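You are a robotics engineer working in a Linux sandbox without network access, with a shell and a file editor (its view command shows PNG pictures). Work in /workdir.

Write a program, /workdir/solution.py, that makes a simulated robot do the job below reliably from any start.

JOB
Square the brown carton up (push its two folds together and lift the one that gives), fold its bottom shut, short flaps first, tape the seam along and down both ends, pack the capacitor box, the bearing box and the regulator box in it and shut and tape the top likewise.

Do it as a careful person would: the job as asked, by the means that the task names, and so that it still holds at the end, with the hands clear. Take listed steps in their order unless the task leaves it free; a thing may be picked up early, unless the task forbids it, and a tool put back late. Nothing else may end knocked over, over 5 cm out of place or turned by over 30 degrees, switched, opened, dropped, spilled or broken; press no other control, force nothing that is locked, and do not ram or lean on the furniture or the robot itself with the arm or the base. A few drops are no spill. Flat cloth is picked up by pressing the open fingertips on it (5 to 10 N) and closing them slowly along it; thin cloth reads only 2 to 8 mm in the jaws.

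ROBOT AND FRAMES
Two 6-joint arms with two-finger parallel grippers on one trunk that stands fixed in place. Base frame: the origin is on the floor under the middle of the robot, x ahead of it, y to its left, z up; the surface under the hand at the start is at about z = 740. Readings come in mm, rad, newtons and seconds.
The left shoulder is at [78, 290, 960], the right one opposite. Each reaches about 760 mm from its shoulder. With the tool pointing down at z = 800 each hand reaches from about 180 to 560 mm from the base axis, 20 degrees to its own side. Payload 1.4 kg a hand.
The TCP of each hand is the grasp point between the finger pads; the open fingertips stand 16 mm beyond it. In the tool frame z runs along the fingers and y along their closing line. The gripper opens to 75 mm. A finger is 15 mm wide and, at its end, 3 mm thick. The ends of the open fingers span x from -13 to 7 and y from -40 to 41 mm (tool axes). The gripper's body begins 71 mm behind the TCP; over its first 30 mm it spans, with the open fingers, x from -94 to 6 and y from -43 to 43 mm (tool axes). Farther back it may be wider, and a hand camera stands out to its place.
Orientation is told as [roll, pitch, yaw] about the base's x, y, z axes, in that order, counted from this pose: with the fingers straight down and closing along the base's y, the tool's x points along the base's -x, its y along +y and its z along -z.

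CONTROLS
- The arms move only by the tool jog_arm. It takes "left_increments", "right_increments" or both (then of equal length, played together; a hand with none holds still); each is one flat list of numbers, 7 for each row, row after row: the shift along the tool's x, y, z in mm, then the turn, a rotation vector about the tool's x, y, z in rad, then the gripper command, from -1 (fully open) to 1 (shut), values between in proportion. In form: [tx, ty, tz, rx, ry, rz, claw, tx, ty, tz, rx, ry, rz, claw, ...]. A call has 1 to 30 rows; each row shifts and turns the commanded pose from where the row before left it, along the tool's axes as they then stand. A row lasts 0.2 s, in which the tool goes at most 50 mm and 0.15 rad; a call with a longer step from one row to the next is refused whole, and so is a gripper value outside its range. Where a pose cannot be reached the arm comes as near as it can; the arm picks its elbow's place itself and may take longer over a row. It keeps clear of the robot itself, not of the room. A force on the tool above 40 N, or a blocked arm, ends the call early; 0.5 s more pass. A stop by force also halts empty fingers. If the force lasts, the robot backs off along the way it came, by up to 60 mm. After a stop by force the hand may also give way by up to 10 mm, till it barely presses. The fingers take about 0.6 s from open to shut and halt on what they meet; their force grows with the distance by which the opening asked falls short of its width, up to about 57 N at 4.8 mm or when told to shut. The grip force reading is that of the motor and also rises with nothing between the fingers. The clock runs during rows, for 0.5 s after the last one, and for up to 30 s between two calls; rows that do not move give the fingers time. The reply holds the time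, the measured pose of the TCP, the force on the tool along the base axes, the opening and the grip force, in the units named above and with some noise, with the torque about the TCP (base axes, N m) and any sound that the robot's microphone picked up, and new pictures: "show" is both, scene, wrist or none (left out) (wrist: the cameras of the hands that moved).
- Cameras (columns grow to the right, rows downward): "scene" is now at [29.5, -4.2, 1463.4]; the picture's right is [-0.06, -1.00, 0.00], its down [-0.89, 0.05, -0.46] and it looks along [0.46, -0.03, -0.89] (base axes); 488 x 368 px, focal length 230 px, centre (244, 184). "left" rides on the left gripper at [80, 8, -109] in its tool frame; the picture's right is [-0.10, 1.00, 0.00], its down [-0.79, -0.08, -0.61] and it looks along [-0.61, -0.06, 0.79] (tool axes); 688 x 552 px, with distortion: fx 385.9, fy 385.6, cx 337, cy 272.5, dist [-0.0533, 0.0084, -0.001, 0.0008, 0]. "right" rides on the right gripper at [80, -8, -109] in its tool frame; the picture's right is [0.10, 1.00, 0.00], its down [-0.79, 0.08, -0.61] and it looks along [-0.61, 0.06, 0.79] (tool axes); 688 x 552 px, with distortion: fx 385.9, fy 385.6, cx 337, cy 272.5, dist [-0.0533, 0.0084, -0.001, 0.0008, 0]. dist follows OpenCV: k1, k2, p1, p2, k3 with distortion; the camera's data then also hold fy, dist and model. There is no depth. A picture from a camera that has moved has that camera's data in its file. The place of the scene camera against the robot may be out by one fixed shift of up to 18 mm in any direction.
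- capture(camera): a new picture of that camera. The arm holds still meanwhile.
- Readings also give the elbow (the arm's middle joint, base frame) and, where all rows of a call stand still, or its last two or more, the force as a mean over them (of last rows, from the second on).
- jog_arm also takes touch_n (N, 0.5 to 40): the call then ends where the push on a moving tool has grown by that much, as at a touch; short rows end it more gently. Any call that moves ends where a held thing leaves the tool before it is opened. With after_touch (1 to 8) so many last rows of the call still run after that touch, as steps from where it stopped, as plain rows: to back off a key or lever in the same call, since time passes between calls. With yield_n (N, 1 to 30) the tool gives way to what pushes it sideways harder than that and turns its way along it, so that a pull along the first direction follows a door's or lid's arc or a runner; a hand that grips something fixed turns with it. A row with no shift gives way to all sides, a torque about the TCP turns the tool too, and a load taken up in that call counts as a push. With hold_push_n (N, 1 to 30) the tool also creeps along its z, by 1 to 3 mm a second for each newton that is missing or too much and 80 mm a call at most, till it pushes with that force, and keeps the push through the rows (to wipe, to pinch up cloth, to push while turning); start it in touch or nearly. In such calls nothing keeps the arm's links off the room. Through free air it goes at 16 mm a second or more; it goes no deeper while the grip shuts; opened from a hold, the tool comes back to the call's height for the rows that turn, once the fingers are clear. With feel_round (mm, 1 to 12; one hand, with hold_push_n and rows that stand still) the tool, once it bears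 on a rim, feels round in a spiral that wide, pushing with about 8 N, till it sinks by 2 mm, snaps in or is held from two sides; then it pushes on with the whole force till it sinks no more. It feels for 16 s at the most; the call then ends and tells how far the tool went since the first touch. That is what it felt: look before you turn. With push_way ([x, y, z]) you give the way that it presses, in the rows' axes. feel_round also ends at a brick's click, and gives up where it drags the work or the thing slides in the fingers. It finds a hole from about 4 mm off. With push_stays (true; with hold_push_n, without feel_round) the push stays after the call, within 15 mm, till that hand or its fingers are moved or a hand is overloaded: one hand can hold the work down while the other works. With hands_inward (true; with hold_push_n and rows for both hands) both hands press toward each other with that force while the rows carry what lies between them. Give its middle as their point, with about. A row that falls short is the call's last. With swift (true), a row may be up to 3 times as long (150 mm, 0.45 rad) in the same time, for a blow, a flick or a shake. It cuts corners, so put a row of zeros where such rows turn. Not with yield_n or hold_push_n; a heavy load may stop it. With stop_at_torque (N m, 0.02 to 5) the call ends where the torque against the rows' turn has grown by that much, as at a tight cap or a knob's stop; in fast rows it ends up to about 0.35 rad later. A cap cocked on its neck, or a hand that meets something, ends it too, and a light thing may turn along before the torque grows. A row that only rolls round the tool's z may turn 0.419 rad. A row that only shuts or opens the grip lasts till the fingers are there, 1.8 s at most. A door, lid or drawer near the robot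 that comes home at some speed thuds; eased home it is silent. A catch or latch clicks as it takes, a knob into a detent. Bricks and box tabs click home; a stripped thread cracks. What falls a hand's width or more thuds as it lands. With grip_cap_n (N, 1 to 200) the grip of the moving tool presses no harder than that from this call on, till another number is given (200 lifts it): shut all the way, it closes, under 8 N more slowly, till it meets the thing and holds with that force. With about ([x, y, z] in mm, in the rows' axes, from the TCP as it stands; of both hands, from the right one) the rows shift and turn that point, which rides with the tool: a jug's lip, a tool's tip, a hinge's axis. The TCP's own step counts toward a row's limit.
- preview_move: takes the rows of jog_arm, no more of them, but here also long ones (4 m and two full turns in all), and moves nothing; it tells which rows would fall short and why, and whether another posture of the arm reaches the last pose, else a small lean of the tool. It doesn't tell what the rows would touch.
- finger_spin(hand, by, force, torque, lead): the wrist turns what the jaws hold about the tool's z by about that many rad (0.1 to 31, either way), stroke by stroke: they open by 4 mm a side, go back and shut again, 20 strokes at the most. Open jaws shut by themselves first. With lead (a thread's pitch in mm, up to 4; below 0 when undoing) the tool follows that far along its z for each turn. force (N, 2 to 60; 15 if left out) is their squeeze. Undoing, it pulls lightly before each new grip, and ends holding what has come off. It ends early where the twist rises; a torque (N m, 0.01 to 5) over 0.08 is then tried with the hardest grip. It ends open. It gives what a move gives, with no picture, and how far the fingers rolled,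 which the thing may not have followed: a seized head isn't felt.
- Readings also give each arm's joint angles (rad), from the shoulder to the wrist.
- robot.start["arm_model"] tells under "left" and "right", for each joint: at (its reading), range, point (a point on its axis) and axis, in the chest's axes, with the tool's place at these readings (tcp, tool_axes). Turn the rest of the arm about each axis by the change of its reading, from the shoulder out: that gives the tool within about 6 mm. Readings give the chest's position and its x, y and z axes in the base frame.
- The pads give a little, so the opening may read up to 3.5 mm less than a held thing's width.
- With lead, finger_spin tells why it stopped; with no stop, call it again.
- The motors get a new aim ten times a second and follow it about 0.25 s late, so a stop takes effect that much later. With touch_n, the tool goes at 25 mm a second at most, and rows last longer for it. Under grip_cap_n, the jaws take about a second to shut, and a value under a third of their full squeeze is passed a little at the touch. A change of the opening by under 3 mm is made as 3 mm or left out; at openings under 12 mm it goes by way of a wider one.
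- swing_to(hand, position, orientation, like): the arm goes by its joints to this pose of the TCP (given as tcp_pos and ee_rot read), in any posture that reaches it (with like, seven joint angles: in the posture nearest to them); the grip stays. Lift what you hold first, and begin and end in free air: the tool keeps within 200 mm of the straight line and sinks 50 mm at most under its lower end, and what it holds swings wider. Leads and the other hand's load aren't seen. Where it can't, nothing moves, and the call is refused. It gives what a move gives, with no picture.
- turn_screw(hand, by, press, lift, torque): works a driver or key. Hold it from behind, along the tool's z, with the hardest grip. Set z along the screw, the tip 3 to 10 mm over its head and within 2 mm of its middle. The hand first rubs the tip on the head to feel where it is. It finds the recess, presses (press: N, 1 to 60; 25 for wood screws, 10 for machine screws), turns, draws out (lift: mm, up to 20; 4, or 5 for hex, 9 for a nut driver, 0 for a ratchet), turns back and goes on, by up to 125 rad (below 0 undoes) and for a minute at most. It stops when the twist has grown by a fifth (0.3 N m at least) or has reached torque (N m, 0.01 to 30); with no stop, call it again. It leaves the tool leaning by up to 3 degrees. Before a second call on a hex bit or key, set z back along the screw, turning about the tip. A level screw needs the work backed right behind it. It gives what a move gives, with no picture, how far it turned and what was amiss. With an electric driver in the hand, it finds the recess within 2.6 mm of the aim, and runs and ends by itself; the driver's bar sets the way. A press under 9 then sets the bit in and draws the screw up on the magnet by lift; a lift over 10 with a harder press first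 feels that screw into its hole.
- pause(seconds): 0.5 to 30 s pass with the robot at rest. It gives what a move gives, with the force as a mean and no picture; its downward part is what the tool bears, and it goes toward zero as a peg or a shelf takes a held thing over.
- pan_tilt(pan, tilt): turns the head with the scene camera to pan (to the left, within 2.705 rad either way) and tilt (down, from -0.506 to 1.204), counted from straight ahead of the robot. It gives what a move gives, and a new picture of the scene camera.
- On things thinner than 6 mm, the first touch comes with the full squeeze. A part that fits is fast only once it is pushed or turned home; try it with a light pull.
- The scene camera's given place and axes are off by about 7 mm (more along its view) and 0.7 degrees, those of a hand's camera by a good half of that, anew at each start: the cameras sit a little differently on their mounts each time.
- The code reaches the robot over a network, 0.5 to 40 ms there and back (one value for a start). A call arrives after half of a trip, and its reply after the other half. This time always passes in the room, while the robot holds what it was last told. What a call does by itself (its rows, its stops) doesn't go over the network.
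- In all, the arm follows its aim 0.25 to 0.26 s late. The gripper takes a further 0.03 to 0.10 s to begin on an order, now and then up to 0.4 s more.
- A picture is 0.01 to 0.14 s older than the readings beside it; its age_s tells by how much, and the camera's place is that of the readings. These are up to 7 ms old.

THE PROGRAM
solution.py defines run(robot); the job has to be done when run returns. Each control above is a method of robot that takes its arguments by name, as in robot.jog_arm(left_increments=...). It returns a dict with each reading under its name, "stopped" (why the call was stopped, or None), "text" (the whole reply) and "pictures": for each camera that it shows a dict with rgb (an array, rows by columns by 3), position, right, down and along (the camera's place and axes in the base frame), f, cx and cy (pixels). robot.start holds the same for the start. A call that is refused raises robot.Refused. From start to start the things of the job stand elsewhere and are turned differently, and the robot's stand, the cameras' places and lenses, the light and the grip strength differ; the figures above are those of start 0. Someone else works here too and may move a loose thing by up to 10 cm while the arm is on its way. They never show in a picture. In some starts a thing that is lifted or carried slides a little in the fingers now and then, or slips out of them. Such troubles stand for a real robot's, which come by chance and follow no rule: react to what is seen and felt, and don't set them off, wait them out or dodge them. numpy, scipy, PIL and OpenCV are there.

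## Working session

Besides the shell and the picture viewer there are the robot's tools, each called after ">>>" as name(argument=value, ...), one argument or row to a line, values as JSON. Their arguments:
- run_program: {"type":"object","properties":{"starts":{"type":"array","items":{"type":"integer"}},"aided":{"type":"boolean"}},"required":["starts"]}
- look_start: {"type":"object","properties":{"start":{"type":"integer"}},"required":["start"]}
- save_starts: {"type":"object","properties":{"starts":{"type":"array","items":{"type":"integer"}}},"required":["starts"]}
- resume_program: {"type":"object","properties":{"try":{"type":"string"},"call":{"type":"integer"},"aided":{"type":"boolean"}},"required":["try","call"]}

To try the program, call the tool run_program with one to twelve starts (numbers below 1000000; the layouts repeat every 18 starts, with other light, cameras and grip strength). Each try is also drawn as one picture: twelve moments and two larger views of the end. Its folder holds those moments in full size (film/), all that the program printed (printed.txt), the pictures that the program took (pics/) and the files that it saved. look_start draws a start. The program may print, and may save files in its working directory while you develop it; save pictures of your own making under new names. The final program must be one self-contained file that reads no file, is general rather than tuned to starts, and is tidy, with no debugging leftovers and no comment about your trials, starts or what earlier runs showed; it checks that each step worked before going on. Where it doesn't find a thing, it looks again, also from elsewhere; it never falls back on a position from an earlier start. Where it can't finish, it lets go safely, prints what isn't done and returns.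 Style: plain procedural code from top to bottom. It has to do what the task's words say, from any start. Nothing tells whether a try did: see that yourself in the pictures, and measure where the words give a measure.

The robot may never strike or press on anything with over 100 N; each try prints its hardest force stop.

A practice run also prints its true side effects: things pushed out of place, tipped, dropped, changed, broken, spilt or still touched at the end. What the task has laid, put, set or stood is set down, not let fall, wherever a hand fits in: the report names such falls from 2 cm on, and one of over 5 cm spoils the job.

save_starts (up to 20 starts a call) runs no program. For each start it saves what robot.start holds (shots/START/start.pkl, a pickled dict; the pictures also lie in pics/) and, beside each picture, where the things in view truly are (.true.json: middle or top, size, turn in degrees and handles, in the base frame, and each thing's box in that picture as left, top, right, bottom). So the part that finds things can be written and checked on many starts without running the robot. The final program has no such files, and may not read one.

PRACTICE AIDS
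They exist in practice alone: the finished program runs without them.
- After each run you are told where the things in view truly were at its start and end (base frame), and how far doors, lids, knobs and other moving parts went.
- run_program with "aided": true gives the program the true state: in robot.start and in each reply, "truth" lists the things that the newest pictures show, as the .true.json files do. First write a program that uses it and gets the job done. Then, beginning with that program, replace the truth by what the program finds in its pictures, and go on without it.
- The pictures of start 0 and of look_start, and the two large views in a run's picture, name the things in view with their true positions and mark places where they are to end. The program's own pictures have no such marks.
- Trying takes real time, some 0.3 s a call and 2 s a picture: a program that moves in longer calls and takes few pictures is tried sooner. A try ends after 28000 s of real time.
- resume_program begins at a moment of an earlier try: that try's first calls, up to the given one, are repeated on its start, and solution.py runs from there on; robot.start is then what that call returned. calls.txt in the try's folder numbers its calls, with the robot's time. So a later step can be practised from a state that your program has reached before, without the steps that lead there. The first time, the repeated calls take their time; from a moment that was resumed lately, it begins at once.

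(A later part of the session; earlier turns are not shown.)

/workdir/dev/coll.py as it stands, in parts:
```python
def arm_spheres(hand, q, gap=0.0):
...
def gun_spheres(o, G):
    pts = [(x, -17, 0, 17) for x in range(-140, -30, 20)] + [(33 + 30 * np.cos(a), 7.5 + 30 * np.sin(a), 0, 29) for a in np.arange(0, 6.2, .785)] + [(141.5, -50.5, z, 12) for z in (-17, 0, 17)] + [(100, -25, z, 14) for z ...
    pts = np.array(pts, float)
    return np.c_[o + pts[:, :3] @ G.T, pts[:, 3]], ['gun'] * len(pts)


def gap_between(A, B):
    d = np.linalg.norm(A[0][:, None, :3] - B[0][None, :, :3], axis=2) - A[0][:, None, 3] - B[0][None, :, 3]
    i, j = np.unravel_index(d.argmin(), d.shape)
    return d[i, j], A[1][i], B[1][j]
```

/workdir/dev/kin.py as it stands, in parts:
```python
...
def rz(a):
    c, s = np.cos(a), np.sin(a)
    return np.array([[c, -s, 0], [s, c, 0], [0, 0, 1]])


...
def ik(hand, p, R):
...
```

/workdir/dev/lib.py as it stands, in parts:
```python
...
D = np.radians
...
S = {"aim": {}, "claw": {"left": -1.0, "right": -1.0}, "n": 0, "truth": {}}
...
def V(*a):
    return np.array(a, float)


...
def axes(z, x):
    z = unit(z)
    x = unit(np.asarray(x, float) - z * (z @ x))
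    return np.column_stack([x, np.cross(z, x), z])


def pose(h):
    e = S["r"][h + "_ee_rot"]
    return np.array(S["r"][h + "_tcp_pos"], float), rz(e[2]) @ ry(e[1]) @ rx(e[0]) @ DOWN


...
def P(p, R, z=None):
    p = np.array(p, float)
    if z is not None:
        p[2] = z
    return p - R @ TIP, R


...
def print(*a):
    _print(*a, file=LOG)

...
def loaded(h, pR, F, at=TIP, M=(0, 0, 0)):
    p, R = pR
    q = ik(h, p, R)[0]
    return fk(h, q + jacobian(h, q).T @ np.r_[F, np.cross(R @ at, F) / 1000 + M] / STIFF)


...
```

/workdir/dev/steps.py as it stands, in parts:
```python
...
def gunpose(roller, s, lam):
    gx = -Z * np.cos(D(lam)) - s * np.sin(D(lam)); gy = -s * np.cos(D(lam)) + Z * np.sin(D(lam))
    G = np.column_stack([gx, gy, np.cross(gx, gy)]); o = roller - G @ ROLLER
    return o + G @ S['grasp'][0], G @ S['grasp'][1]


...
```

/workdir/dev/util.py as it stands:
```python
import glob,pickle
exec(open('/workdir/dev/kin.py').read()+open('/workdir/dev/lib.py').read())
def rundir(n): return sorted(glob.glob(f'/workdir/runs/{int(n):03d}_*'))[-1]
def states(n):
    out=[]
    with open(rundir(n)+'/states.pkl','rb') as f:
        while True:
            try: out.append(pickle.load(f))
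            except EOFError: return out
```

View /workdir/pics/s.png

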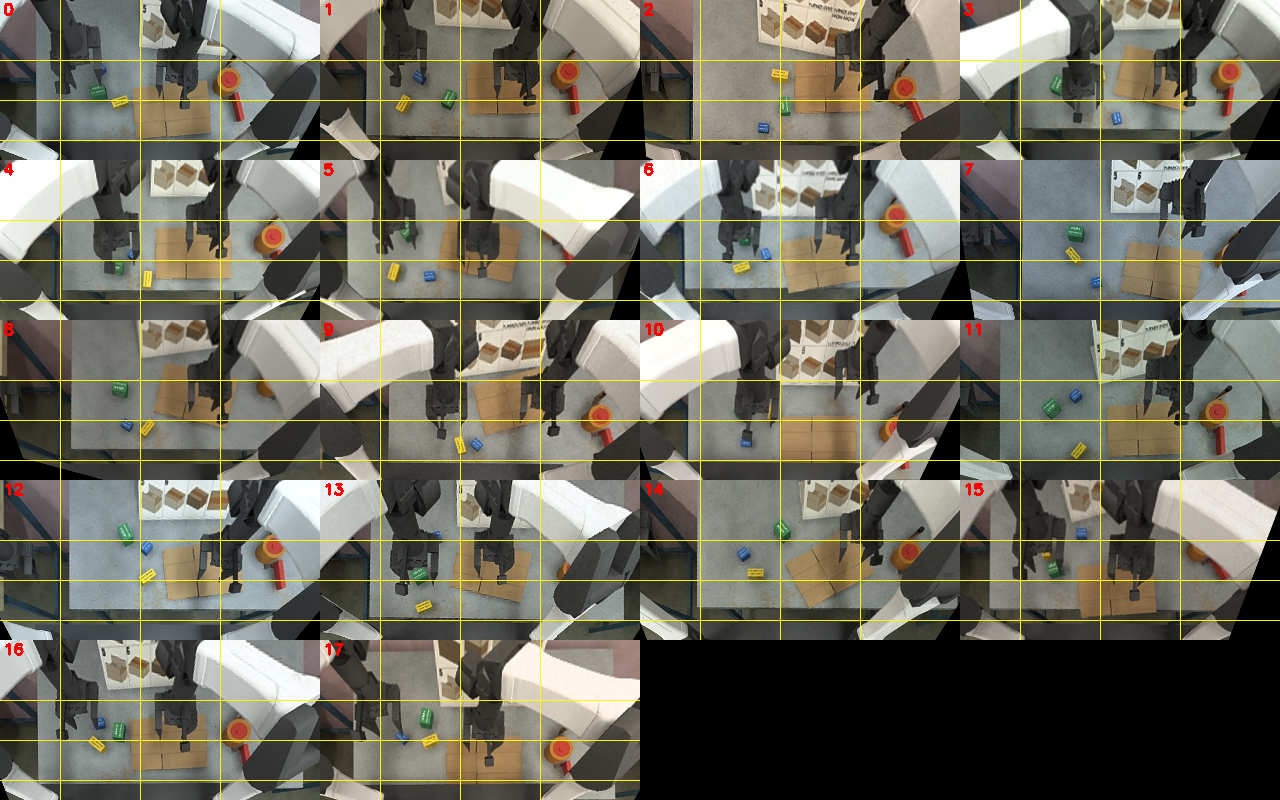

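```bash
cd /workdir/dev; cat > s2.py <<'E'
exec(open('/workdir/dev/util.py').read()+open('/workdir/dev/steps.py').read()+open('/workdir/dev/coll.py').read())
import itertools
def leaf(A):
    p=A[0]; d=(573+(p[:,2]-740)*.364-p[:,0])*.94-p[:,3]
    d=np.maximum(d,p[:,2]-p[:,3]-1005); d=np.maximum(d,p[:,1]-p[:,3]-200)
    return d.min()
path=[(150,-55,-10),(124,-55,-10),(124,15,-3),(30,12,0),(-60,12,30),(-116,12,45),(-123,0,55),(-123,-60,55),(-123,-60,20),(-160,-55,20)]
res=[]
for az,cx,cy,gam in itertools.product((110,120,130,140,150),(380,400,420,440),(-200,-160,-120,-80,-40),(0,15,30)):
    S['grasp']=V(-45,-17,-8),axes(-Z*np.cos(D(gam))+X*np.sin(D(gam)),X)
    s=rz(D(az))@X; u=-s; n=np.cross(Z,u)
    m=9; lf=999; RS={}
    for top in (918,844):
        RS[top]=[]
        for d,z,lam in path:
            p,R=gunpose(V(cx,cy,top)+d*u+z*Z,s,lam); q,mm=ik('right',p,R); m=min(m,mm)
            RS[top].append((q,p,R))
    if m<.1: continue
    for top in RS:
        o=[]
        for q,p,R in RS[top]:
            G=R@S['grasp'][1].T; g=gun_spheres(p-G@S['grasp'][0],G); a=arm_spheres('right',q,22); lf=min(lf,leaf(g))
            o.append((np.vstack([a[0],g[0]+[0,0,0,-15]]),a[1]+g[1]))
        RS[top]=o
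    pole=min((np.hypot(A[0][:,0],A[0][:,1])-A[0][:,3]-40).min() for A in RS[918]+RS[844])
    if lf<0: continue
    best=(-99,)
    for d,yaw,pit in itertools.product((-80,-30),(30,50,70,85),(30,45,60)):
        z=(u*np.cos(D(yaw))-n*np.sin(D(yaw)))*np.cos(D(pit))-Z*np.sin(D(pit)); g=(999,); ml=9; ll=999
        for top in RS:
            pR=P(V(cx,cy,top)+d*u+60*n,axes(z,-Z)); q,mm=ik('left',*pR); ml=min(ml,mm,ik('left',*loaded('left',pR,-10*Z))[1])
            if ml<.1: break
            L=arm_spheres('left',q,0); ll=min(ll,leaf(L))
            g=min(g,*(gap_between(L,A) for A in RS[top][4:]))
        if ml>=.1 and ll>10 and g[0]>best[0]: best=(round(g[0]),g[1],g[2],d,yaw,pit,round(ml,2),round(ll))
    if best[0]>10: print(az,cx,cy,gam,'m %.2f leaf %.0f pole %.0f'%(m,lf,pole),best)
E
time python3 s2.py
```

```text
110 380 -200 15 m 0.34 leaf 116 pole 43 (15, 'fore', 'gun', -80, 30, 30, np.float64(0.64), 138)
110 380 -120 0 m 0.29 leaf 116 pole 25 (12, 'fore', 'gun', -80, 30, 45, np.float64(0.65), 152)
110 380 -80 0 m 0.28 leaf 116 pole 19 (14, 'upper', 'body', -80, 30, 45, np.float64(0.62), 152)
110 400 -200 15 m 0.38 leaf 97 pole 57 (11, 'fore', 'gun', -80, 30, 30, np.float64(0.63), 119)
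110 400 -80 0 m 0.30 leaf 97 pole 32 (14, 'upper', 'body', -80, 30, 45, np.float64(0.56), 133)
120 380 -200 15 m 0.34 leaf 80 pole 20 (41, 'body', 'tip', -80, 50, 30, np.float64(0.55), 129)
120 380 -200 30 m 0.32 leaf 80 pole 18 (39, 'body', 'tip', -80, 50, 30, np.float64(0.55), 129)
120 380 -160 15 m 0.39 leaf 80 pole 11 (41, 'body', 'tip', -80, 50, 30, np.float64(0.52), 129)
120 380 -160 30 m 0.31 leaf 80 pole 15 (35, 'upper', 'wrist', -80, 50, 30, np.float64(0.52), 129)
120 380 -120 0 m 0.16 leaf 80 pole 13 (37, 'upper', 'gun', -80, 50, 30, np.float64(0.5), 128)
120 380 -120 15 m 0.39 leaf 80 pole 8 (33, 'upper', 'body', -80, 50, 30, np.float64(0.5), 128)
120 380 -80 0 m 0.26 leaf 80 pole 6 (19, 'body', 'gun', -30, 30, 45, np.float64(0.81), 167)
120 380 -80 15 m 0.38 leaf 80 pole 4 (18, 'fore', 'gun', -80, 30, 30, np.float64(0.62), 180)
120 380 -40 0 m 0.31 leaf 80 pole -2 (16, 'upper', 'body', -80, 30, 45, np.float64(0.79), 187)
120 400 -200 15 m 0.37 leaf 61 pole 38 (41, 'body', 'tip', -80, 50, 30, np.float64(0.54), 110)
120 400 -200 30 m 0.35 leaf 61 pole 34 (39, 'body', 'tip', -80, 50, 30, np.float64(0.54), 110)
120 400 -160 15 m 0.45 leaf 61 pole 27 (41, 'elbow', 'gun', -80, 50, 30, np.float64(0.52), 110)
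120 400 -160 30 m 0.34 leaf 61 pole 29 (26, 'upper', 'body', -80, 50, 30, np.float64(0.52), 110)
120 400 -120 0 m 0.16 leaf 61 pole 28 (29, 'elbow', 'gun', -80, 50, 30, np.float64(0.5), 108)
120 400 -120 15 m 0.43 leaf 61 pole 23 (28, 'upper', 'body', -80, 50, 30, np.float64(0.5), 108)
120 400 -80 0 m 0.27 leaf 61 pole 18 (16, 'body', 'gun', -80, 30, 45, np.float64(0.8), 171)
120 400 -80 15 m 0.42 leaf 61 pole 14 (16, 'body', 'gun', -80, 30, 45, np.float64(0.8), 171)
120 400 -40 0 m 0.34 leaf 61 pole 11 (16, 'body', 'gun', -80, 30, 45, np.float64(0.75), 167)
120 400 -40 15 m 0.41 leaf 61 pole 7 (11, 'fore', 'gun', -80, 30, 30, np.float64(0.56), 159)
120 420 -200 15 m 0.40 leaf 42 pole 53 (36, 'elbow', 'gun', -80, 50, 30, np.float64(0.38), 92)
120 420 -200 30 m 0.39 leaf 42 pole 50 (28, 'elbow', 'body', -80, 50, 30, np.float64(0.38), 92)
120 420 -160 15 m 0.50 leaf 42 pole 43 (29, 'elbow', 'gun', -80, 50, 30, np.float64(0.49), 92)
120 420 -160 30 m 0.37 leaf 42 pole 43 (19, 'elbow', 'wrist', -80, 30, 30, np.float64(0.7), 142)
120 420 -120 0 m 0.17 leaf 42 pole 40 (19, 'fore', 'gun', -80, 30, 30, np.float64(0.65), 142)
120 420 -120 15 m 0.48 leaf 42 pole 36 (19, 'fore', 'gun', -80, 30, 30, np.float64(0.65), 142)
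120 420 -80 0 m 0.28 leaf 42 pole 30 (16, 'body', 'gun', -80, 30, 45, np.float64(0.75), 152)
120 420 -80 15 m 0.46 leaf 42 pole 25 (16, 'body', 'gun', -80, 30, 45, np.float64(0.75), 152)
120 420 -40 0 m 0.36 leaf 42 pole 23 (16, 'body', 'gun', -80, 30, 45, np.float64(0.7), 147)
120 440 -200 15 m 0.44 leaf 23 pole 67 (23, 'elbow', 'gun', -80, 50, 30, np.float64(0.19), 73)
120 440 -200 30 m 0.43 leaf 23 pole 64 (20, 'body', 'tip', -80, 30, 30, np.float64(0.74), 123)
120 440 -160 15 m 0.55 leaf 23 pole 58 (22, 'body', 'tip', -80, 30, 30, np.float64(0.69), 123)
120 440 -160 30 m 0.41 leaf 23 pole 56 (13, 'elbow', 'wrist', -80, 30, 30, np.float64(0.69), 123)
120 440 -120 0 m 0.19 leaf 23 pole 52 (15, 'fore', 'gun', -80, 30, 30, np.float64(0.64), 123)
120 440 -120 15 m 0.53 leaf 23 pole 46 (15, 'fore', 'gun', -80, 30, 30, np.float64(0.64), 123)
120 440 -80 0 m 0.29 leaf 23 pole 42 (12, 'fore', 'gun', -80, 30, 45, np.float64(0.7), 132)
120 440 -80 15 m 0.51 leaf 23 pole 36 (12, 'fore', 'gun', -80, 30, 45, np.float64(0.7), 132)
120 440 -40 0 m 0.39 leaf 23 pole 36 (16, 'body', 'gun', -80, 30, 45, np.float64(0.65), 128)
130 380 -200 15 m 0.22 leaf 46 pole -7 (48, 'finger', 'gun', -30, 50, 30, np.float64(0.68), 140)
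130 380 -200 30 m 0.36 leaf 46 pole -9 (48, 'finger', 'gun', -30, 50, 30, np.float64(0.68), 140)
130 380 -160 15 m 0.32 leaf 46 pole -11 (50, 'tip', 'gun', -30, 70, 30, np.float64(0.18), 92)
130 380 -160 30 m 0.36 leaf 46 pole -14 (50, 'tip', 'gun', -30, 70, 30, np.float64(0.18), 92)
130 380 -120 15 m 0.44 leaf 46 pole -11 (48, 'finger', 'gun', -30, 50, 30, np.float64(0.6), 140)
130 380 -120 30 m 0.36 leaf 46 pole -15 (48, 'finger', 'gun', -30, 50, 30, np.float64(0.6), 140)
130 380 -80 0 m 0.12 leaf 46 pole -3 (40, 'body', 'tip', -80, 50, 30, np.float64(0.53), 170)
130 380 -80 15 m 0.47 leaf 46 pole -16 (41, 'body', 'tip', -80, 50, 30, np.float64(0.53), 170)
130 380 -80 30 m 0.36 leaf 46 pole -15 (36, 'upper', 'body', -80, 50, 30, np.float64(0.53), 170)
130 380 -40 0 m 0.23 leaf 46 pole -10 (30, 'body', 'gun', -30, 30, 30, np.float64(0.74), 184)
130 380 -40 15 m 0.47 leaf 46 pole -17 (28, 'upper', 'body', -80, 50, 30, np.float64(0.5), 163)
130 380 -40 30 m 0.36 leaf 46 pole -15 (14, 'upper', 'wrist', -80, 30, 30, np.float64(0.65), 214)
130 400 -200 15 m 0.25 leaf 27 pole 14 (48, 'finger', 'gun', -30, 50, 30, np.float64(0.64), 121)
130 400 -200 30 m 0.41 leaf 27 pole 11 (48, 'finger', 'gun', -30, 50, 30, np.float64(0.64), 121)
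130 400 -160 15 m 0.35 leaf 27 pole 9 (48, 'finger', 'gun', -30, 50, 30, np.float64(0.62), 121)
130 400 -160 30 m 0.40 leaf 27 pole 3 (48, 'finger', 'gun', -30, 50, 30, np.float64(0.62), 121)
130 400 -120 15 m 0.47 leaf 27 pole 5 (48, 'finger', 'gun', -30, 50, 30, np.float64(0.58), 121)
130 400 -120 30 m 0.39 leaf 27 pole 1 (45, 'tip', 'gun', -80, 70, 30, np.float64(0.21), 99)
130 400 -80 0 m 0.12 leaf 27 pole 12 (40, 'body', 'tip', -80, 50, 30, np.float64(0.53), 150)
130 400 -80 15 m 0.52 leaf 27 pole -1 (41, 'body', 'tip', -80, 50, 30, np.float64(0.53), 150)
130 400 -80 30 m 0.39 leaf 27 pole -1 (31, 'upper', 'body', -80, 50, 30, np.float64(0.53), 150)
130 400 -40 0 m 0.23 leaf 27 pole 5 (30, 'body', 'gun', -30, 30, 30, np.float64(0.72), 165)
130 400 -40 15 m 0.52 leaf 27 pole -2 (26, 'upper', 'body', -80, 50, 30, np.float64(0.5), 143)
130 420 -200 15 m 0.28 leaf 9 pole 34 (48, 'finger', 'gun', -30, 50, 30, np.float64(0.47), 102)
130 420 -200 30 m 0.46 leaf 9 pole 31 (48, 'finger', 'gun', -30, 50, 30, np.float64(0.47), 102)
130 420 -160 15 m 0.38 leaf 9 pole 29 (48, 'finger', 'gun', -30, 50, 30, np.float64(0.61), 102)
130 420 -160 30 m 0.44 leaf 9 pole 20 (48, 'finger', 'gun', -30, 50, 30, np.float64(0.61), 102)
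130 420 -120 15 m 0.50 leaf 9 pole 20 (47, 'elbow', 'gun', -30, 50, 30, np.float64(0.57), 102)
130 420 -120 30 m 0.43 leaf 9 pole 16 (39, 'body', 'tip', -80, 50, 30, np.float64(0.55), 133)
130 420 -80 0 m 0.13 leaf 9 pole 26 (40, 'body', 'tip', -80, 50, 30, np.float64(0.52), 130)
130 420 -80 15 m 0.57 leaf 9 pole 15 (41, 'body', 'tip', -80, 50, 30, np.float64(0.52), 130)
130 420 -80 30 m 0.42 leaf 9 pole 13 (29, 'upper', 'body', -30, 30, 30, np.float64(0.77), 146)
130 420 -40 0 m 0.24 leaf 9 pole 17 (32, 'upper', 'gun', -80, 50, 30, np.float64(0.5), 124)
130 420 -40 15 m 0.56 leaf 9 pole 11 (26, 'fore', 'gun', -30, 30, 30, np.float64(0.71), 146)
140 380 -200 15 m 0.12 leaf 17 pole 17 (50, 'tip', 'gun', -30, 70, 30, np.float64(0.56), 126)
140 380 -200 30 m 0.38 leaf 17 pole -38 (50, 'tip', 'gun', -30, 70, 30, np.float64(0.56), 126)
140 380 -160 15 m 0.21 leaf 17 pole -16 (50, 'tip', 'gun', -30, 70, 30, np.float64(0.54), 126)
140 380 -160 30 m 0.41 leaf 17 pole -41 (50, 'tip', 'gun', -30, 70, 30, np.float64(0.54), 126)
140 380 -120 15 m 0.31 leaf 17 pole -35 (50, 'tip', 'gun', -30, 70, 30, np.float64(0.52), 126)
140 380 -120 30 m 0.42 leaf 17 pole -36 (50, 'tip', 'gun', -30, 70, 30, np.float64(0.52), 126)
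140 380 -80 15 m 0.43 leaf 17 pole -29 (50, 'tip', 'gun', -30, 70, 30, np.float64(0.5), 124)
140 380 -80 30 m 0.42 leaf 17 pole -40 (50, 'tip', 'gun', -30, 70, 30, np.float64(0.5), 124)
140 380 -40 15 m 0.56 leaf 17 pole -34 (50, 'tip', 'gun', -30, 70, 30, np.float64(0.48), 118)
140 380 -40 30 m 0.43 leaf 17 pole -37 (49, 'upper', 'finger', -30, 70, 30, np.float64(0.48), 118)
real	0m22.199s
user	0m19.346s
sys	0m3.035s
```

```bash
cd /workdir/dev; sed -i 's/itertools.product((110,120,130,140,150),(380,400,420,440),(-200,-160,-120,-80,-40),(0,15,30))/itertools.product((105,110,115,120,125),(370,390,410),(-300,-270,-240,-210),(20,))/; s/itertools.product((-80,-30),(30,50,70,85),(30,45,60))/itertools.product((-90,-60,-30),(35,45,55,65),(20,30,40))/; s/if best\[0\]>10/if best[0]>30 and pole>30/' s2.py; time python3 s2.py
```

```text
110 370 -300 20 m 0.30 leaf 125 pole 60 (45, 'tip', 'gun', -90, 45, 20, np.float64(0.31), 106)
110 370 -270 20 m 0.31 leaf 125 pole 52 (43, 'elbow', 'gun', -90, 45, 20, np.float64(0.39), 106)
110 370 -240 20 m 0.29 leaf 125 pole 42 (39, 'elbow', 'gun', -90, 45, 20, np.float64(0.36), 106)
110 370 -210 20 m 0.28 leaf 125 pole 38 (37, 'fore', 'gun', -90, 35, 20, np.float64(0.44), 129)
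110 390 -300 20 m 0.33 leaf 106 pole 79 (38, 'elbow', 'gun', -90, 45, 20, np.float64(0.14), 87)
110 390 -270 20 m 0.36 leaf 106 pole 66 (34, 'fore', 'gun', -90, 35, 20, np.float64(0.5), 111)
110 390 -240 20 m 0.34 leaf 106 pole 58 (32, 'fore', 'gun', -90, 35, 20, np.float64(0.46), 111)
110 390 -210 20 m 0.32 leaf 106 pole 52 (32, 'fore', 'gun', -90, 35, 20, np.float64(0.43), 111)
110 410 -300 20 m 0.36 leaf 88 pole 93 (32, 'fore', 'gun', -90, 35, 20, np.float64(0.39), 92)
115 370 -300 20 m 0.25 leaf 107 pole 41 (46, 'tip', 'gun', -90, 55, 20, np.float64(0.16), 104)
115 370 -270 20 m 0.31 leaf 107 pole 36 (46, 'tip', 'gun', -90, 55, 20, np.float64(0.27), 104)
115 370 -240 20 m 0.32 leaf 107 pole 31 (46, 'tip', 'gun', -90, 55, 20, np.float64(0.33), 103)
115 390 -300 20 m 0.27 leaf 88 pole 63 (45, 'tip', 'gun', -90, 45, 20, np.float64(0.45), 107)
115 390 -270 20 m 0.33 leaf 88 pole 56 (45, 'tip', 'gun', -90, 45, 20, np.float64(0.43), 107)
115 390 -240 20 m 0.37 leaf 88 pole 47 (45, 'tip', 'gun', -90, 45, 20, np.float64(0.4), 107)
115 390 -210 20 m 0.36 leaf 88 pole 39 (45, 'tip', 'gun', -90, 45, 20, np.float64(0.38), 107)
115 410 -300 20 m 0.31 leaf 69 pole 82 (45, 'tip', 'gun', -90, 45, 20, np.float64(0.28), 89)
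115 410 -270 20 m 0.36 leaf 69 pole 74 (45, 'tip', 'gun', -90, 45, 20, np.float64(0.42), 89)
115 410 -240 20 m 0.43 leaf 69 pole 62 (45, 'tip', 'gun', -90, 45, 20, np.float64(0.39), 89)
115 410 -210 20 m 0.41 leaf 69 pole 55 (43, 'elbow', 'gun', -90, 45, 20, np.float64(0.36), 89)
120 390 -300 20 m 0.23 leaf 70 pole 49 (51, 'tip', 'gun', -30, 45, 20, np.float64(0.18), 100)
120 390 -270 20 m 0.28 leaf 70 pole 39 (51, 'tip', 'gun', -30, 45, 20, np.float64(0.36), 100)
120 390 -240 20 m 0.34 leaf 70 pole 34 (50, 'elbow', 'gun', -30, 45, 20, np.float64(0.51), 100)
120 410 -300 20 m 0.26 leaf 51 pole 70 (47, 'finger', 'gun', -30, 35, 20, np.float64(0.32), 106)
120 410 -270 20 m 0.31 leaf 51 pole 60 (47, 'finger', 'gun', -30, 35, 20, np.float64(0.51), 106)
120 410 -240 20 m 0.37 leaf 51 pole 54 (46, 'tip', 'gun', -90, 55, 20, np.float64(0.35), 86)
120 410 -210 20 m 0.44 leaf 51 pole 45 (46, 'tip', 'gun', -90, 55, 20, np.float64(0.33), 83)
125 390 -300 20 m 0.15 leaf 53 pole 45 (51, 'tip', 'gun', -30, 45, 20, np.float64(0.39), 117)
125 410 -300 20 m 0.15 leaf 35 pole 65 (51, 'tip', 'gun', -30, 45, 20, np.float64(0.24), 98)
125 410 -270 20 m 0.26 leaf 35 pole 49 (51, 'tip', 'gun', -30, 45, 20, np.float64(0.42), 98)
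125 410 -240 20 m 0.32 leaf 35 pole 40 (51, 'tip', 'gun', -30, 45, 20, np.float64(0.57), 98)
125 410 -210 20 m 0.38 leaf 35 pole 35 (51, 'tip', 'gun', -30, 45, 20, np.float64(0.53), 98)
real	0m10.452s
user	0m9.188s
sys	0m1.455s
```

```bash
cd /workdir/dev; cat ../runs/048*/log.txt | cut -c1-110; cat > s3.py <<'E'
exec(open('/workdir/dev/util.py').read()+open('/workdir/dev/steps.py').read()+open('/workdir/dev/coll.py').read())
guns=[(426,-434,14),(467,-522,9),(354,-616,10),(365,-667,16),(304,-566,10),(367,-548,3),(466,-621,2),(374,-470,10),(304,-466,10),(470,-430,2),(470,-430,16),(300,-430,2),(470,-670,16),(380,-430,2)]
for gam in (10,15,20,25,30):
  out=[]
  for x,y,yaw in guns:
    G=rz(D(yaw)); p=V(x,y,769)+G@V(-48,-17,-8); Rg=axes(-Z*np.cos(D(gam))+X*np.sin(D(gam)),X)
    for off in range(0,90):
        R=rz(D(off))@G@Rg
        if ik('right',p,R)[1]>.03: break
    out.append((off,round(float(ik('right',p+80*Z,R)[1]),2)))
  print(gam,out)
E
python3 s3.py
```

```text
82 held 0 0.0 w=92 bl=139 br=61 [375. -22. 866.] u [-0.04 -1.    0.  ] v [ 0. -0. -1.]
  ## 83 ['left hand out of reach, approached as far as the arm can: row 3 (row 3: the arm would meet the other
83 out w=92 bl=116 br=61 [375. -20. 866.] u [-0.04 -1.   -0.  ] v [-0.  0. -1.]
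84 10 s w=92 bl=116 br=61 [375. -20. 866.] u [-0.04 -1.   -0.  ] v [-0.  0. -1.]
  ## 85 ['left hand out of reach, approached as far as the arm can: row 1 (row 1: the arm would meet the other
85 in w=92 bl=116 br=61 [375. -20. 866.] u [-0.04 -1.   -0.  ] v [-0.  0. -1.]
86 held 10 12.2 w=92 bl=116 br=61 [375. -20. 866.] u [-0.04 -1.   -0.  ] v [-0.  0. -1.]
  ## 87 ['left hand out of reach, approached as far as the arm can: row 1 (row 1: the arm would meet the other
87 out w=92 bl=116 br=61 [375. -20. 866.] u [-0.04 -1.   -0.  ] v [-0.  0. -1.]
88 10 s w=92 bl=116 br=61 [375. -20. 866.] u [-0.04 -1.   -0.  ] v [-0.  0. -1.]
  ## 89 ['left hand out of reach, approached as far as the arm can: row 1 (row 1: the arm would meet the other
89 in w=92 bl=116 br=61 [375. -20. 866.] u [-0.04 -1.   -0.  ] v [-0.  0. -1.]
92 held 30 37.2 w=92 bl=116 br=61 [375. -20. 866.] u [-0.04 -1.   -0.  ] v [-0.  0. -1.]
93 out w=89 bl=71 br=61 [375. -25. 866.] u [-0.04 -1.    0.  ] v [ 0. -0. -1.]
94 10 s w=89 bl=71 br=61 [375. -25. 866.] u [-0.04 -1.    0.  ] v [ 0. -0. -1.]
95 in w=92 bl=152 br=61 [375. -21. 866.] u [-0.04 -1.   -0.  ] v [-0.  0. -1.]
101 held 60 75.0 w=92 bl=152 br=61 [375. -20. 866.] u [-0.03 -1.   -0.  ] v [-0.  0. -1.]
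102 out w=89 bl=92 br=61 [375. -24. 866.] u [-0.03 -1.   -0.  ] v [-0.  0. -1.]
103 10 s w=89 bl=92 br=61 [375. -24. 866.] u [-0.03 -1.   -0.  ] v [-0.  0. -1.]
104 in w=92 bl=153 br=61 [375. -20. 866.] u [-0.03 -1.    0.  ] v [-0. -0. -1.]
116 held 120 144.9 w=92 bl=153 br=60 [375. -20. 866.] u [-0.03 -1.   -0.  ] v [-0.  0. -1.]
117 out w=87 bl=93 br=60 [375. -27. 866.] u [-0.03 -1.    0.  ] v [-0. -0. -1.]
118 10 s w=87 bl=93 br=60 [375. -27. 866.] u [-0.03 -1.    0.  ] v [-0. -0. -1.]
119 in w=92 bl=150 br=60 [375. -20. 866.] u [-0.03 -1.    0.  ] v [-0. -0. -1.]
10 [(14, 0.05), (13, 0.04), (0, 0.19), (0, 0.33), (0, 0.26), (6, 0.04), (12, 0.05), (7, 0.03), (0, 0.09), (31, 0.04), (16, 0.04), (9, 0.03), (0, 0.13), (22, 0.04)]
15 [(12, 0.04), (12, 0.05), (0, 0.22), (0, 0.36), (0, 0.3), (4, 0.03), (11, 0.05), (6, 0.05), (0, 0.14), (29, 0.03), (15, 0.05), (7, 0.04), (0, 0.16), (20, 0.04)]
20 [(11, 0.05), (11, 0.05), (0, 0.24), (0, 0.38), (0, 0.33), (3, 0.04), (10, 0.04), (4, 0.04), (0, 0.19), (28, 0.04), (13, 0.03), (4, 0.03), (0, 0.18), (18, 0.03)]
25 [(10, 0.05), (10, 0.04), (0, 0.27), (0, 0.41), (0, 0.37), (2, 0.04), (9, 0.04), (3, 0.04), (0, 0.23), (27, 0.04), (13, 0.05), (2, 0.03), (0, 0.19), (17, 0.04)]
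30 [(9, 0.05), (9, 0.03), (0, 0.29), (0, 0.43), (0, 0.4), (1, 0.04), (9, 0.04), (2, 0.04), (0, 0.27), (27, 0.05), (12, 0.04), (0, 0.03), (0, 0.2), (16, 0.05)]
```

```bash
mkdir -p /workdir/src && cd /workdir/src
cat > a_base.py <<'E'
"""Squares up a flat carton, shuts and tapes its bottom, packs three boxes and shuts and tapes its top.

Lengths are in mm, forces in N, moments in N m. A hand's pose is (fingertip position, tool axes).
"""
import itertools

import cv2
import numpy as np
from scipy.optimize import least_squares
from scipy.spatial.transform import Rotation

X, Y, Z = np.eye(3)
rad = np.radians
TABLE = 740.0

SIDE = {"left": 1.0, "right": -1.0}
DOWN = np.diag([-1.0, 1.0, -1.0])
AHEAD = np.array([[0.0, 0, 1], [0, 1, 0], [-1, 0, 0]])
TIP = 16 * Z
JOINT_LOW = np.array([-2.583, -1.535, 0.035, -1.535, 0.035, -2.059])
JOINT_HIGH = np.array([3.019, 2.059, 3.054, 1.535, 3.106, 2.059])
JOINT_STIFFNESS = np.array([80.0, 80, 80, 10, 10, 10])

state = {}


# ---------------------------------------------------------------- geometry

def vec(*values):
    return np.array(values, float)


def unit(v):
    return v / np.linalg.norm(v)


def turn(rotation_vector):
    return cv2.Rodrigues(np.asarray(rotation_vector, float))[0]


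def turn_between(a, b):
    return Rotation.from_matrix(a.T @ b).as_rotvec()


def blend(a, b, degrees):
    """Direction a, turned toward the direction b that is square to it."""
    return a * np.cos(rad(degrees)) + b * np.sin(rad(degrees))


def axes(z, x):
    z = unit(z)
    x = unit(x - z * (z @ x))
    return np.column_stack([x, np.cross(z, x), z])


def shifted(pose, shift):
    return pose[0] + shift, pose[1]


def wrapped(angle, period=2 * np.pi):
    return (angle + period / 2) % period - period / 2


# ---------------------------------------------------------------- the arms

def arm_chain(hand, q):
    """Place and axes of each link from the shoulder out, and last those of the fingertip."""
    side = SIDE[hand]
    turns = (-side * q[0] * Z, q[1] * Y, (q[2] - np.pi / 2) * Y, q[3] * Y,
             side * (q[4] - np.pi / 2) * Z, -side * q[5] * X)
    links = ((20, 0, 0), (0, 0, 264), (245, 0, 60), (74, 0, 0), (0, 0, 0), (182.3, 0, -44))
    p, R, chain = vec(60, 300 * side, 960), np.eye(3), []
    for joint, link in zip(turns, links):
        R = R @ turn(joint)
        chain.append((p, R))
        p = p + R @ link
    return chain + [(p, R @ AHEAD)]


def solve_arm(hand, pose):
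    """Joint angles for a pose, and how far they are inside their ranges (below 0: out of reach)."""
    side = SIDE[hand]
    wrist = pose[0] - pose[1] @ (44, 0, 182.3) - (60, 300 * side, 960)
    azimuth = np.arctan2(wrist[1], wrist[0])
    M = turn(-azimuth * Z) @ pose[1] @ AHEAD.T
    yaw = np.arcsin(np.clip(M[1, 0], -1, 1))
    pitch = np.arctan2(-M[2, 0], M[0, 0])
    roll = np.arctan2(-M[1, 2], M[1, 1])
    out = np.hypot(wrist[0], wrist[1]) - 20 - 74 * np.cos(pitch)
    up = wrist[2] + 74 * np.sin(pitch)
    upper, fore, span = 264.0, np.hypot(245, 60), np.hypot(out, up)
    bend = np.arccos(np.clip((span ** 2 - upper ** 2 - fore ** 2) / (2 * upper * fore), -1, 1))
    shoulder = np.arctan2(out, up) - np.arctan2(fore * np.sin(bend), upper + fore * np.cos(bend))
    elbow = bend + np.arctan2(60, 245)
    q = vec(-side * azimuth, shoulder, elbow, pitch - shoulder - elbow + np.pi / 2,
            np.pi / 2 + side * yaw, -side * roll)
    return q, min((q - JOINT_LOW).min(), (JOINT_HIGH - q).min(), (upper + fore - span) / 100)


def reachable(hand, pose, margin=0.08):
    return solve_arm(hand, pose)[1] > margin


def leaned_into_reach(hand, pose):
    """The pose with the tool leaned outward, or inward, as little as brings it within reach."""
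    across = unit(np.cross(pose[0] - (60, 300 * SIDE[hand], 0), Z))
    for degrees in sorted(range(-60, 61, 2), key=abs):
        leaned = pose[0], turn(rad(degrees) * across) @ pose[1]
        if reachable(hand, leaned, 0.12):
            return leaned
    raise RuntimeError(f"the {hand} hand cannot reach {pose[0].round()}")


def loaded(hand, pose, force, at=None, moment=(0, 0, 0)):
    """The aim at which the soft joints hold the pose while exerting a force and a moment."""
    q = solve_arm(hand, pose)[0]
    at = pose[0] if at is None else at
    side = SIDE[hand]
    torques = [(R @ axis) @ (np.cross(at - p, force) / 1000 + moment)
               for (p, R), axis in zip(arm_chain(hand, q), (-side * Z, Y, Y, Y, side * Z, -side * X))]
    return arm_chain(hand, q + torques / JOINT_STIFFNESS)[-1]


def hand_spheres(hand, pose, opening):
    """Rows of x, y, z and radius that fill the fingers, the gripper's body and its camera."""
    y = 8 * SIDE[hand]
    parts = [np.linspace((-44, 0, -182, 31), (-44, 0, -121, 31), 3),
             np.linspace((0, y, -131, 7), (75, y, -131, 7), 7), [(86, y, -133, 17)]]
    parts += [np.linspace((-79, row, -102, 16), (-9, row, -102, 16), 4) for row in (-28, 0, 28)]
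    for finger, t in itertools.product((-1, 1), np.linspace(0, 1, 9)):
        r = 2 + 11 * t
        rest = finger * (opening / 2 + r), -2 - 75 * t, r
        parts.append(np.linspace((7 - r - 15 * t, *rest), (r - 13 - 65 * t, *rest), 4))
    spheres = np.vstack(parts)
    return np.c_[pose[0] + spheres[:, :3] @ pose[1].T, spheres[:, 3]]


def arm_spheres(hand, q, opening):
    _, (shoulder, _), (elbow, fore), (pitch, link), (wrist, _), _, pose = arm_chain(hand, q)
    knee = elbow + fore @ (50, 0, 58)
    links = ((shoulder, elbow, 42, 7), (elbow, knee, 50, 3), (knee, pitch, 38, 7),
             (pitch, wrist, 33, 3), (wrist, wrist + 60 * link[:, 2], 33, 3))
    return np.vstack([np.linspace((*a, r), (*b, r), n) for a, b, r, n in links]
                     + [hand_spheres(hand, pose, opening)])


# ---------------------------------------------------------------- moving

def ask(control, **arguments):
    reply = getattr(state["robot"], control)(**arguments)
    state["reading"].update({name: value for name, value in reply.items() if name != "pictures"})
    return reply


def pose_of(hand):
    reading = state["reading"]
    R = Rotation.from_euler("xyz", reading[hand + "_ee_rot"]).as_matrix() @ DOWN
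    return reading[hand + "_tcp_pos"] + R @ TIP, R


def gap_of(hand):
    return state["reading"][hand + "_finger_gap"]


def cut_into_rows(paths, step, spin):
    """For each hand the pose at the end of each row; the hands pass their n-th poses together."""
    rows = {hand: [state["aim"][hand]] for hand in paths}
    for i in range(max(map(len, paths.values()))):
        legs = {}
        for hand, path in paths.items():
            (p, R), goal = rows[hand][-1], path[min(i, len(path) - 1)]
            legs[hand] = p, R, goal[0] - p, turn_between(R, goal[1])
        count = 1 + int(max(max(np.linalg.norm(way) / step, np.linalg.norm(twist) / spin)
                            for _, _, way, twist in legs.values()))
        for hand, (p, R, way, twist) in legs.items():
            rows[hand] += [(p + way * t, R @ turn(twist * t)) for t in np.arange(1, count + 1) / count]
    return {hand: poses[1:] for hand, poses in rows.items()}


def increments(hand, poses):
    numbers = []
    for (p, R), (to, Q) in zip([state["aim"][hand]] + poses, poses):
        numbers += [*R.T @ (to - Q @ TIP - p + R @ TIP), *turn_between(R, Q), 1 - state["opening"][hand] / 37.5]
    return [float(number) for number in numbers]


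def move(paths, step=45.0, spin=0.145, opening=None, **options):
    """Takes each named hand through its list of poses. Returns what was heard on the way."""
    if opening is not None:
        state["opening"].update(dict.fromkeys(paths, opening))
    rows = cut_into_rows(paths, step, spin)
    heard = ""
    while any(rows.values()):
        reply = ask("jog_arm", **{hand + "_increments": increments(hand, rows[hand][:30]) for hand in rows}, **options)
        heard += " ".join(line for line in reply["text"].split("\n") if "heard" in line)
        trouble = reply["stopped"] or ("out of reach" if "out of reach" in reply["text"] else None)
        for hand in rows:
            state["aim"][hand] = pose_of(hand) if trouble else rows[hand][:30][-1]
        done = 30
        if trouble and "left the" not in trouble:
            raise RuntimeError(f"a move was stopped ({trouble})")
        if trouble:
            away = sum(np.linalg.norm([p - pose_of(hand)[0] for p, _ in rows[hand][:30]], axis=1) for hand in rows)
            done = int(np.argmin(away))
        rows = {hand: poses[done:] for hand, poses in rows.items()}
    return heard


def route(hand, *goals):
    """Poses through free air from the present aim by way of the goals, with all joints turning evenly."""
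    path, q = [], solve_arm(hand, state["aim"][hand])[0]
    for goal in goals:
        end, margin = solve_arm(hand, goal)
        if margin < 0:
            raise RuntimeError(f"the {hand} hand cannot reach {goal[0].round()}")
        probe = [arm_chain(hand, angles)[-1] for angles in np.linspace(q, end, 9)]
        count = 1 + int(8 * max(max(np.linalg.norm(b[0] - a[0]) / 43, np.linalg.norm(turn_between(a[1], b[1])) / 0.139)
                                for a, b in zip(probe, probe[1:])))
        path += [arm_chain(hand, angles)[-1] for angles in np.linspace(q, end, count + 1)[1:]]
        q = end
    return path


def settle(hand, pose, tolerance=2.5):
    """Makes up for the joints' friction until the hand reads the pose."""
    for _ in range(2):
        error = pose[0] - pose_of(hand)[0]
        if tolerance < np.linalg.norm(error) < 20:
            move({hand: [shifted(state["aim"][hand], error)]})


def grip(hand, opening, **options):
    move({hand: [state["aim"][hand]]}, opening=opening, **options)
    return gap_of(hand)


def aside(hand):
    """A pose beside the work, out of the head camera's way."""
    side = SIDE[hand]
    return vec(330, 330 * side - 30, 1000), turn(rad(10) * (side - 1) * Z) @ turn(-0.3 * Y) @ DOWN


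def step_aside(*hands):
    move({hand: route(hand, aside(hand)) for hand in hands})


def require(condition, failure):
    if not condition:
        raise RuntimeError(failure)
E
grep -h "left the" ../runs/03*/log.txt | head -3; grep -h "heard" ../runs/04*/log.txt | head -3; python3 - <<'E'
import sys
exec(open('/workdir/dev/util.py').read())
seen=set()
for r in (31,32,33,34,35,36):
    for n,name,s,_ in states(r):
        st=s['r'].get('stopped')
        if st and st not in seen: seen.add(st); print(r,n,repr(st))
E
```

```text
  ## 103 ['stopped in row 1 (right hand): the held thing left the tool; the commanded pose is now the measured one']
  ## 125 ['stopped in row 6 (right hand): the held thing left the tool; the commanded pose is now the measured one']
  ## 129 ['stopped in row 1 (right hand): the held thing left the tool; the commanded pose is now the measured one']
  ## 203 ['heard: rip']
  ## 204 ['heard: rip']
  ## 205 ['heard: rip']
31 103 'stopped in row 1 (right hand): the held thing left the tool; the commanded pose is now the measured one'
32 125 'stopped in row 6 (right hand): the held thing left the tool; the commanded pose is now the measured one'
32 130 'stopped in row 3 (left hand): the held thing left the tool; the commanded pose is now the measured one'
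32 131 'stopped in row 2 (left hand): the held thing left the tool; the commanded pose is now the measured one'
```

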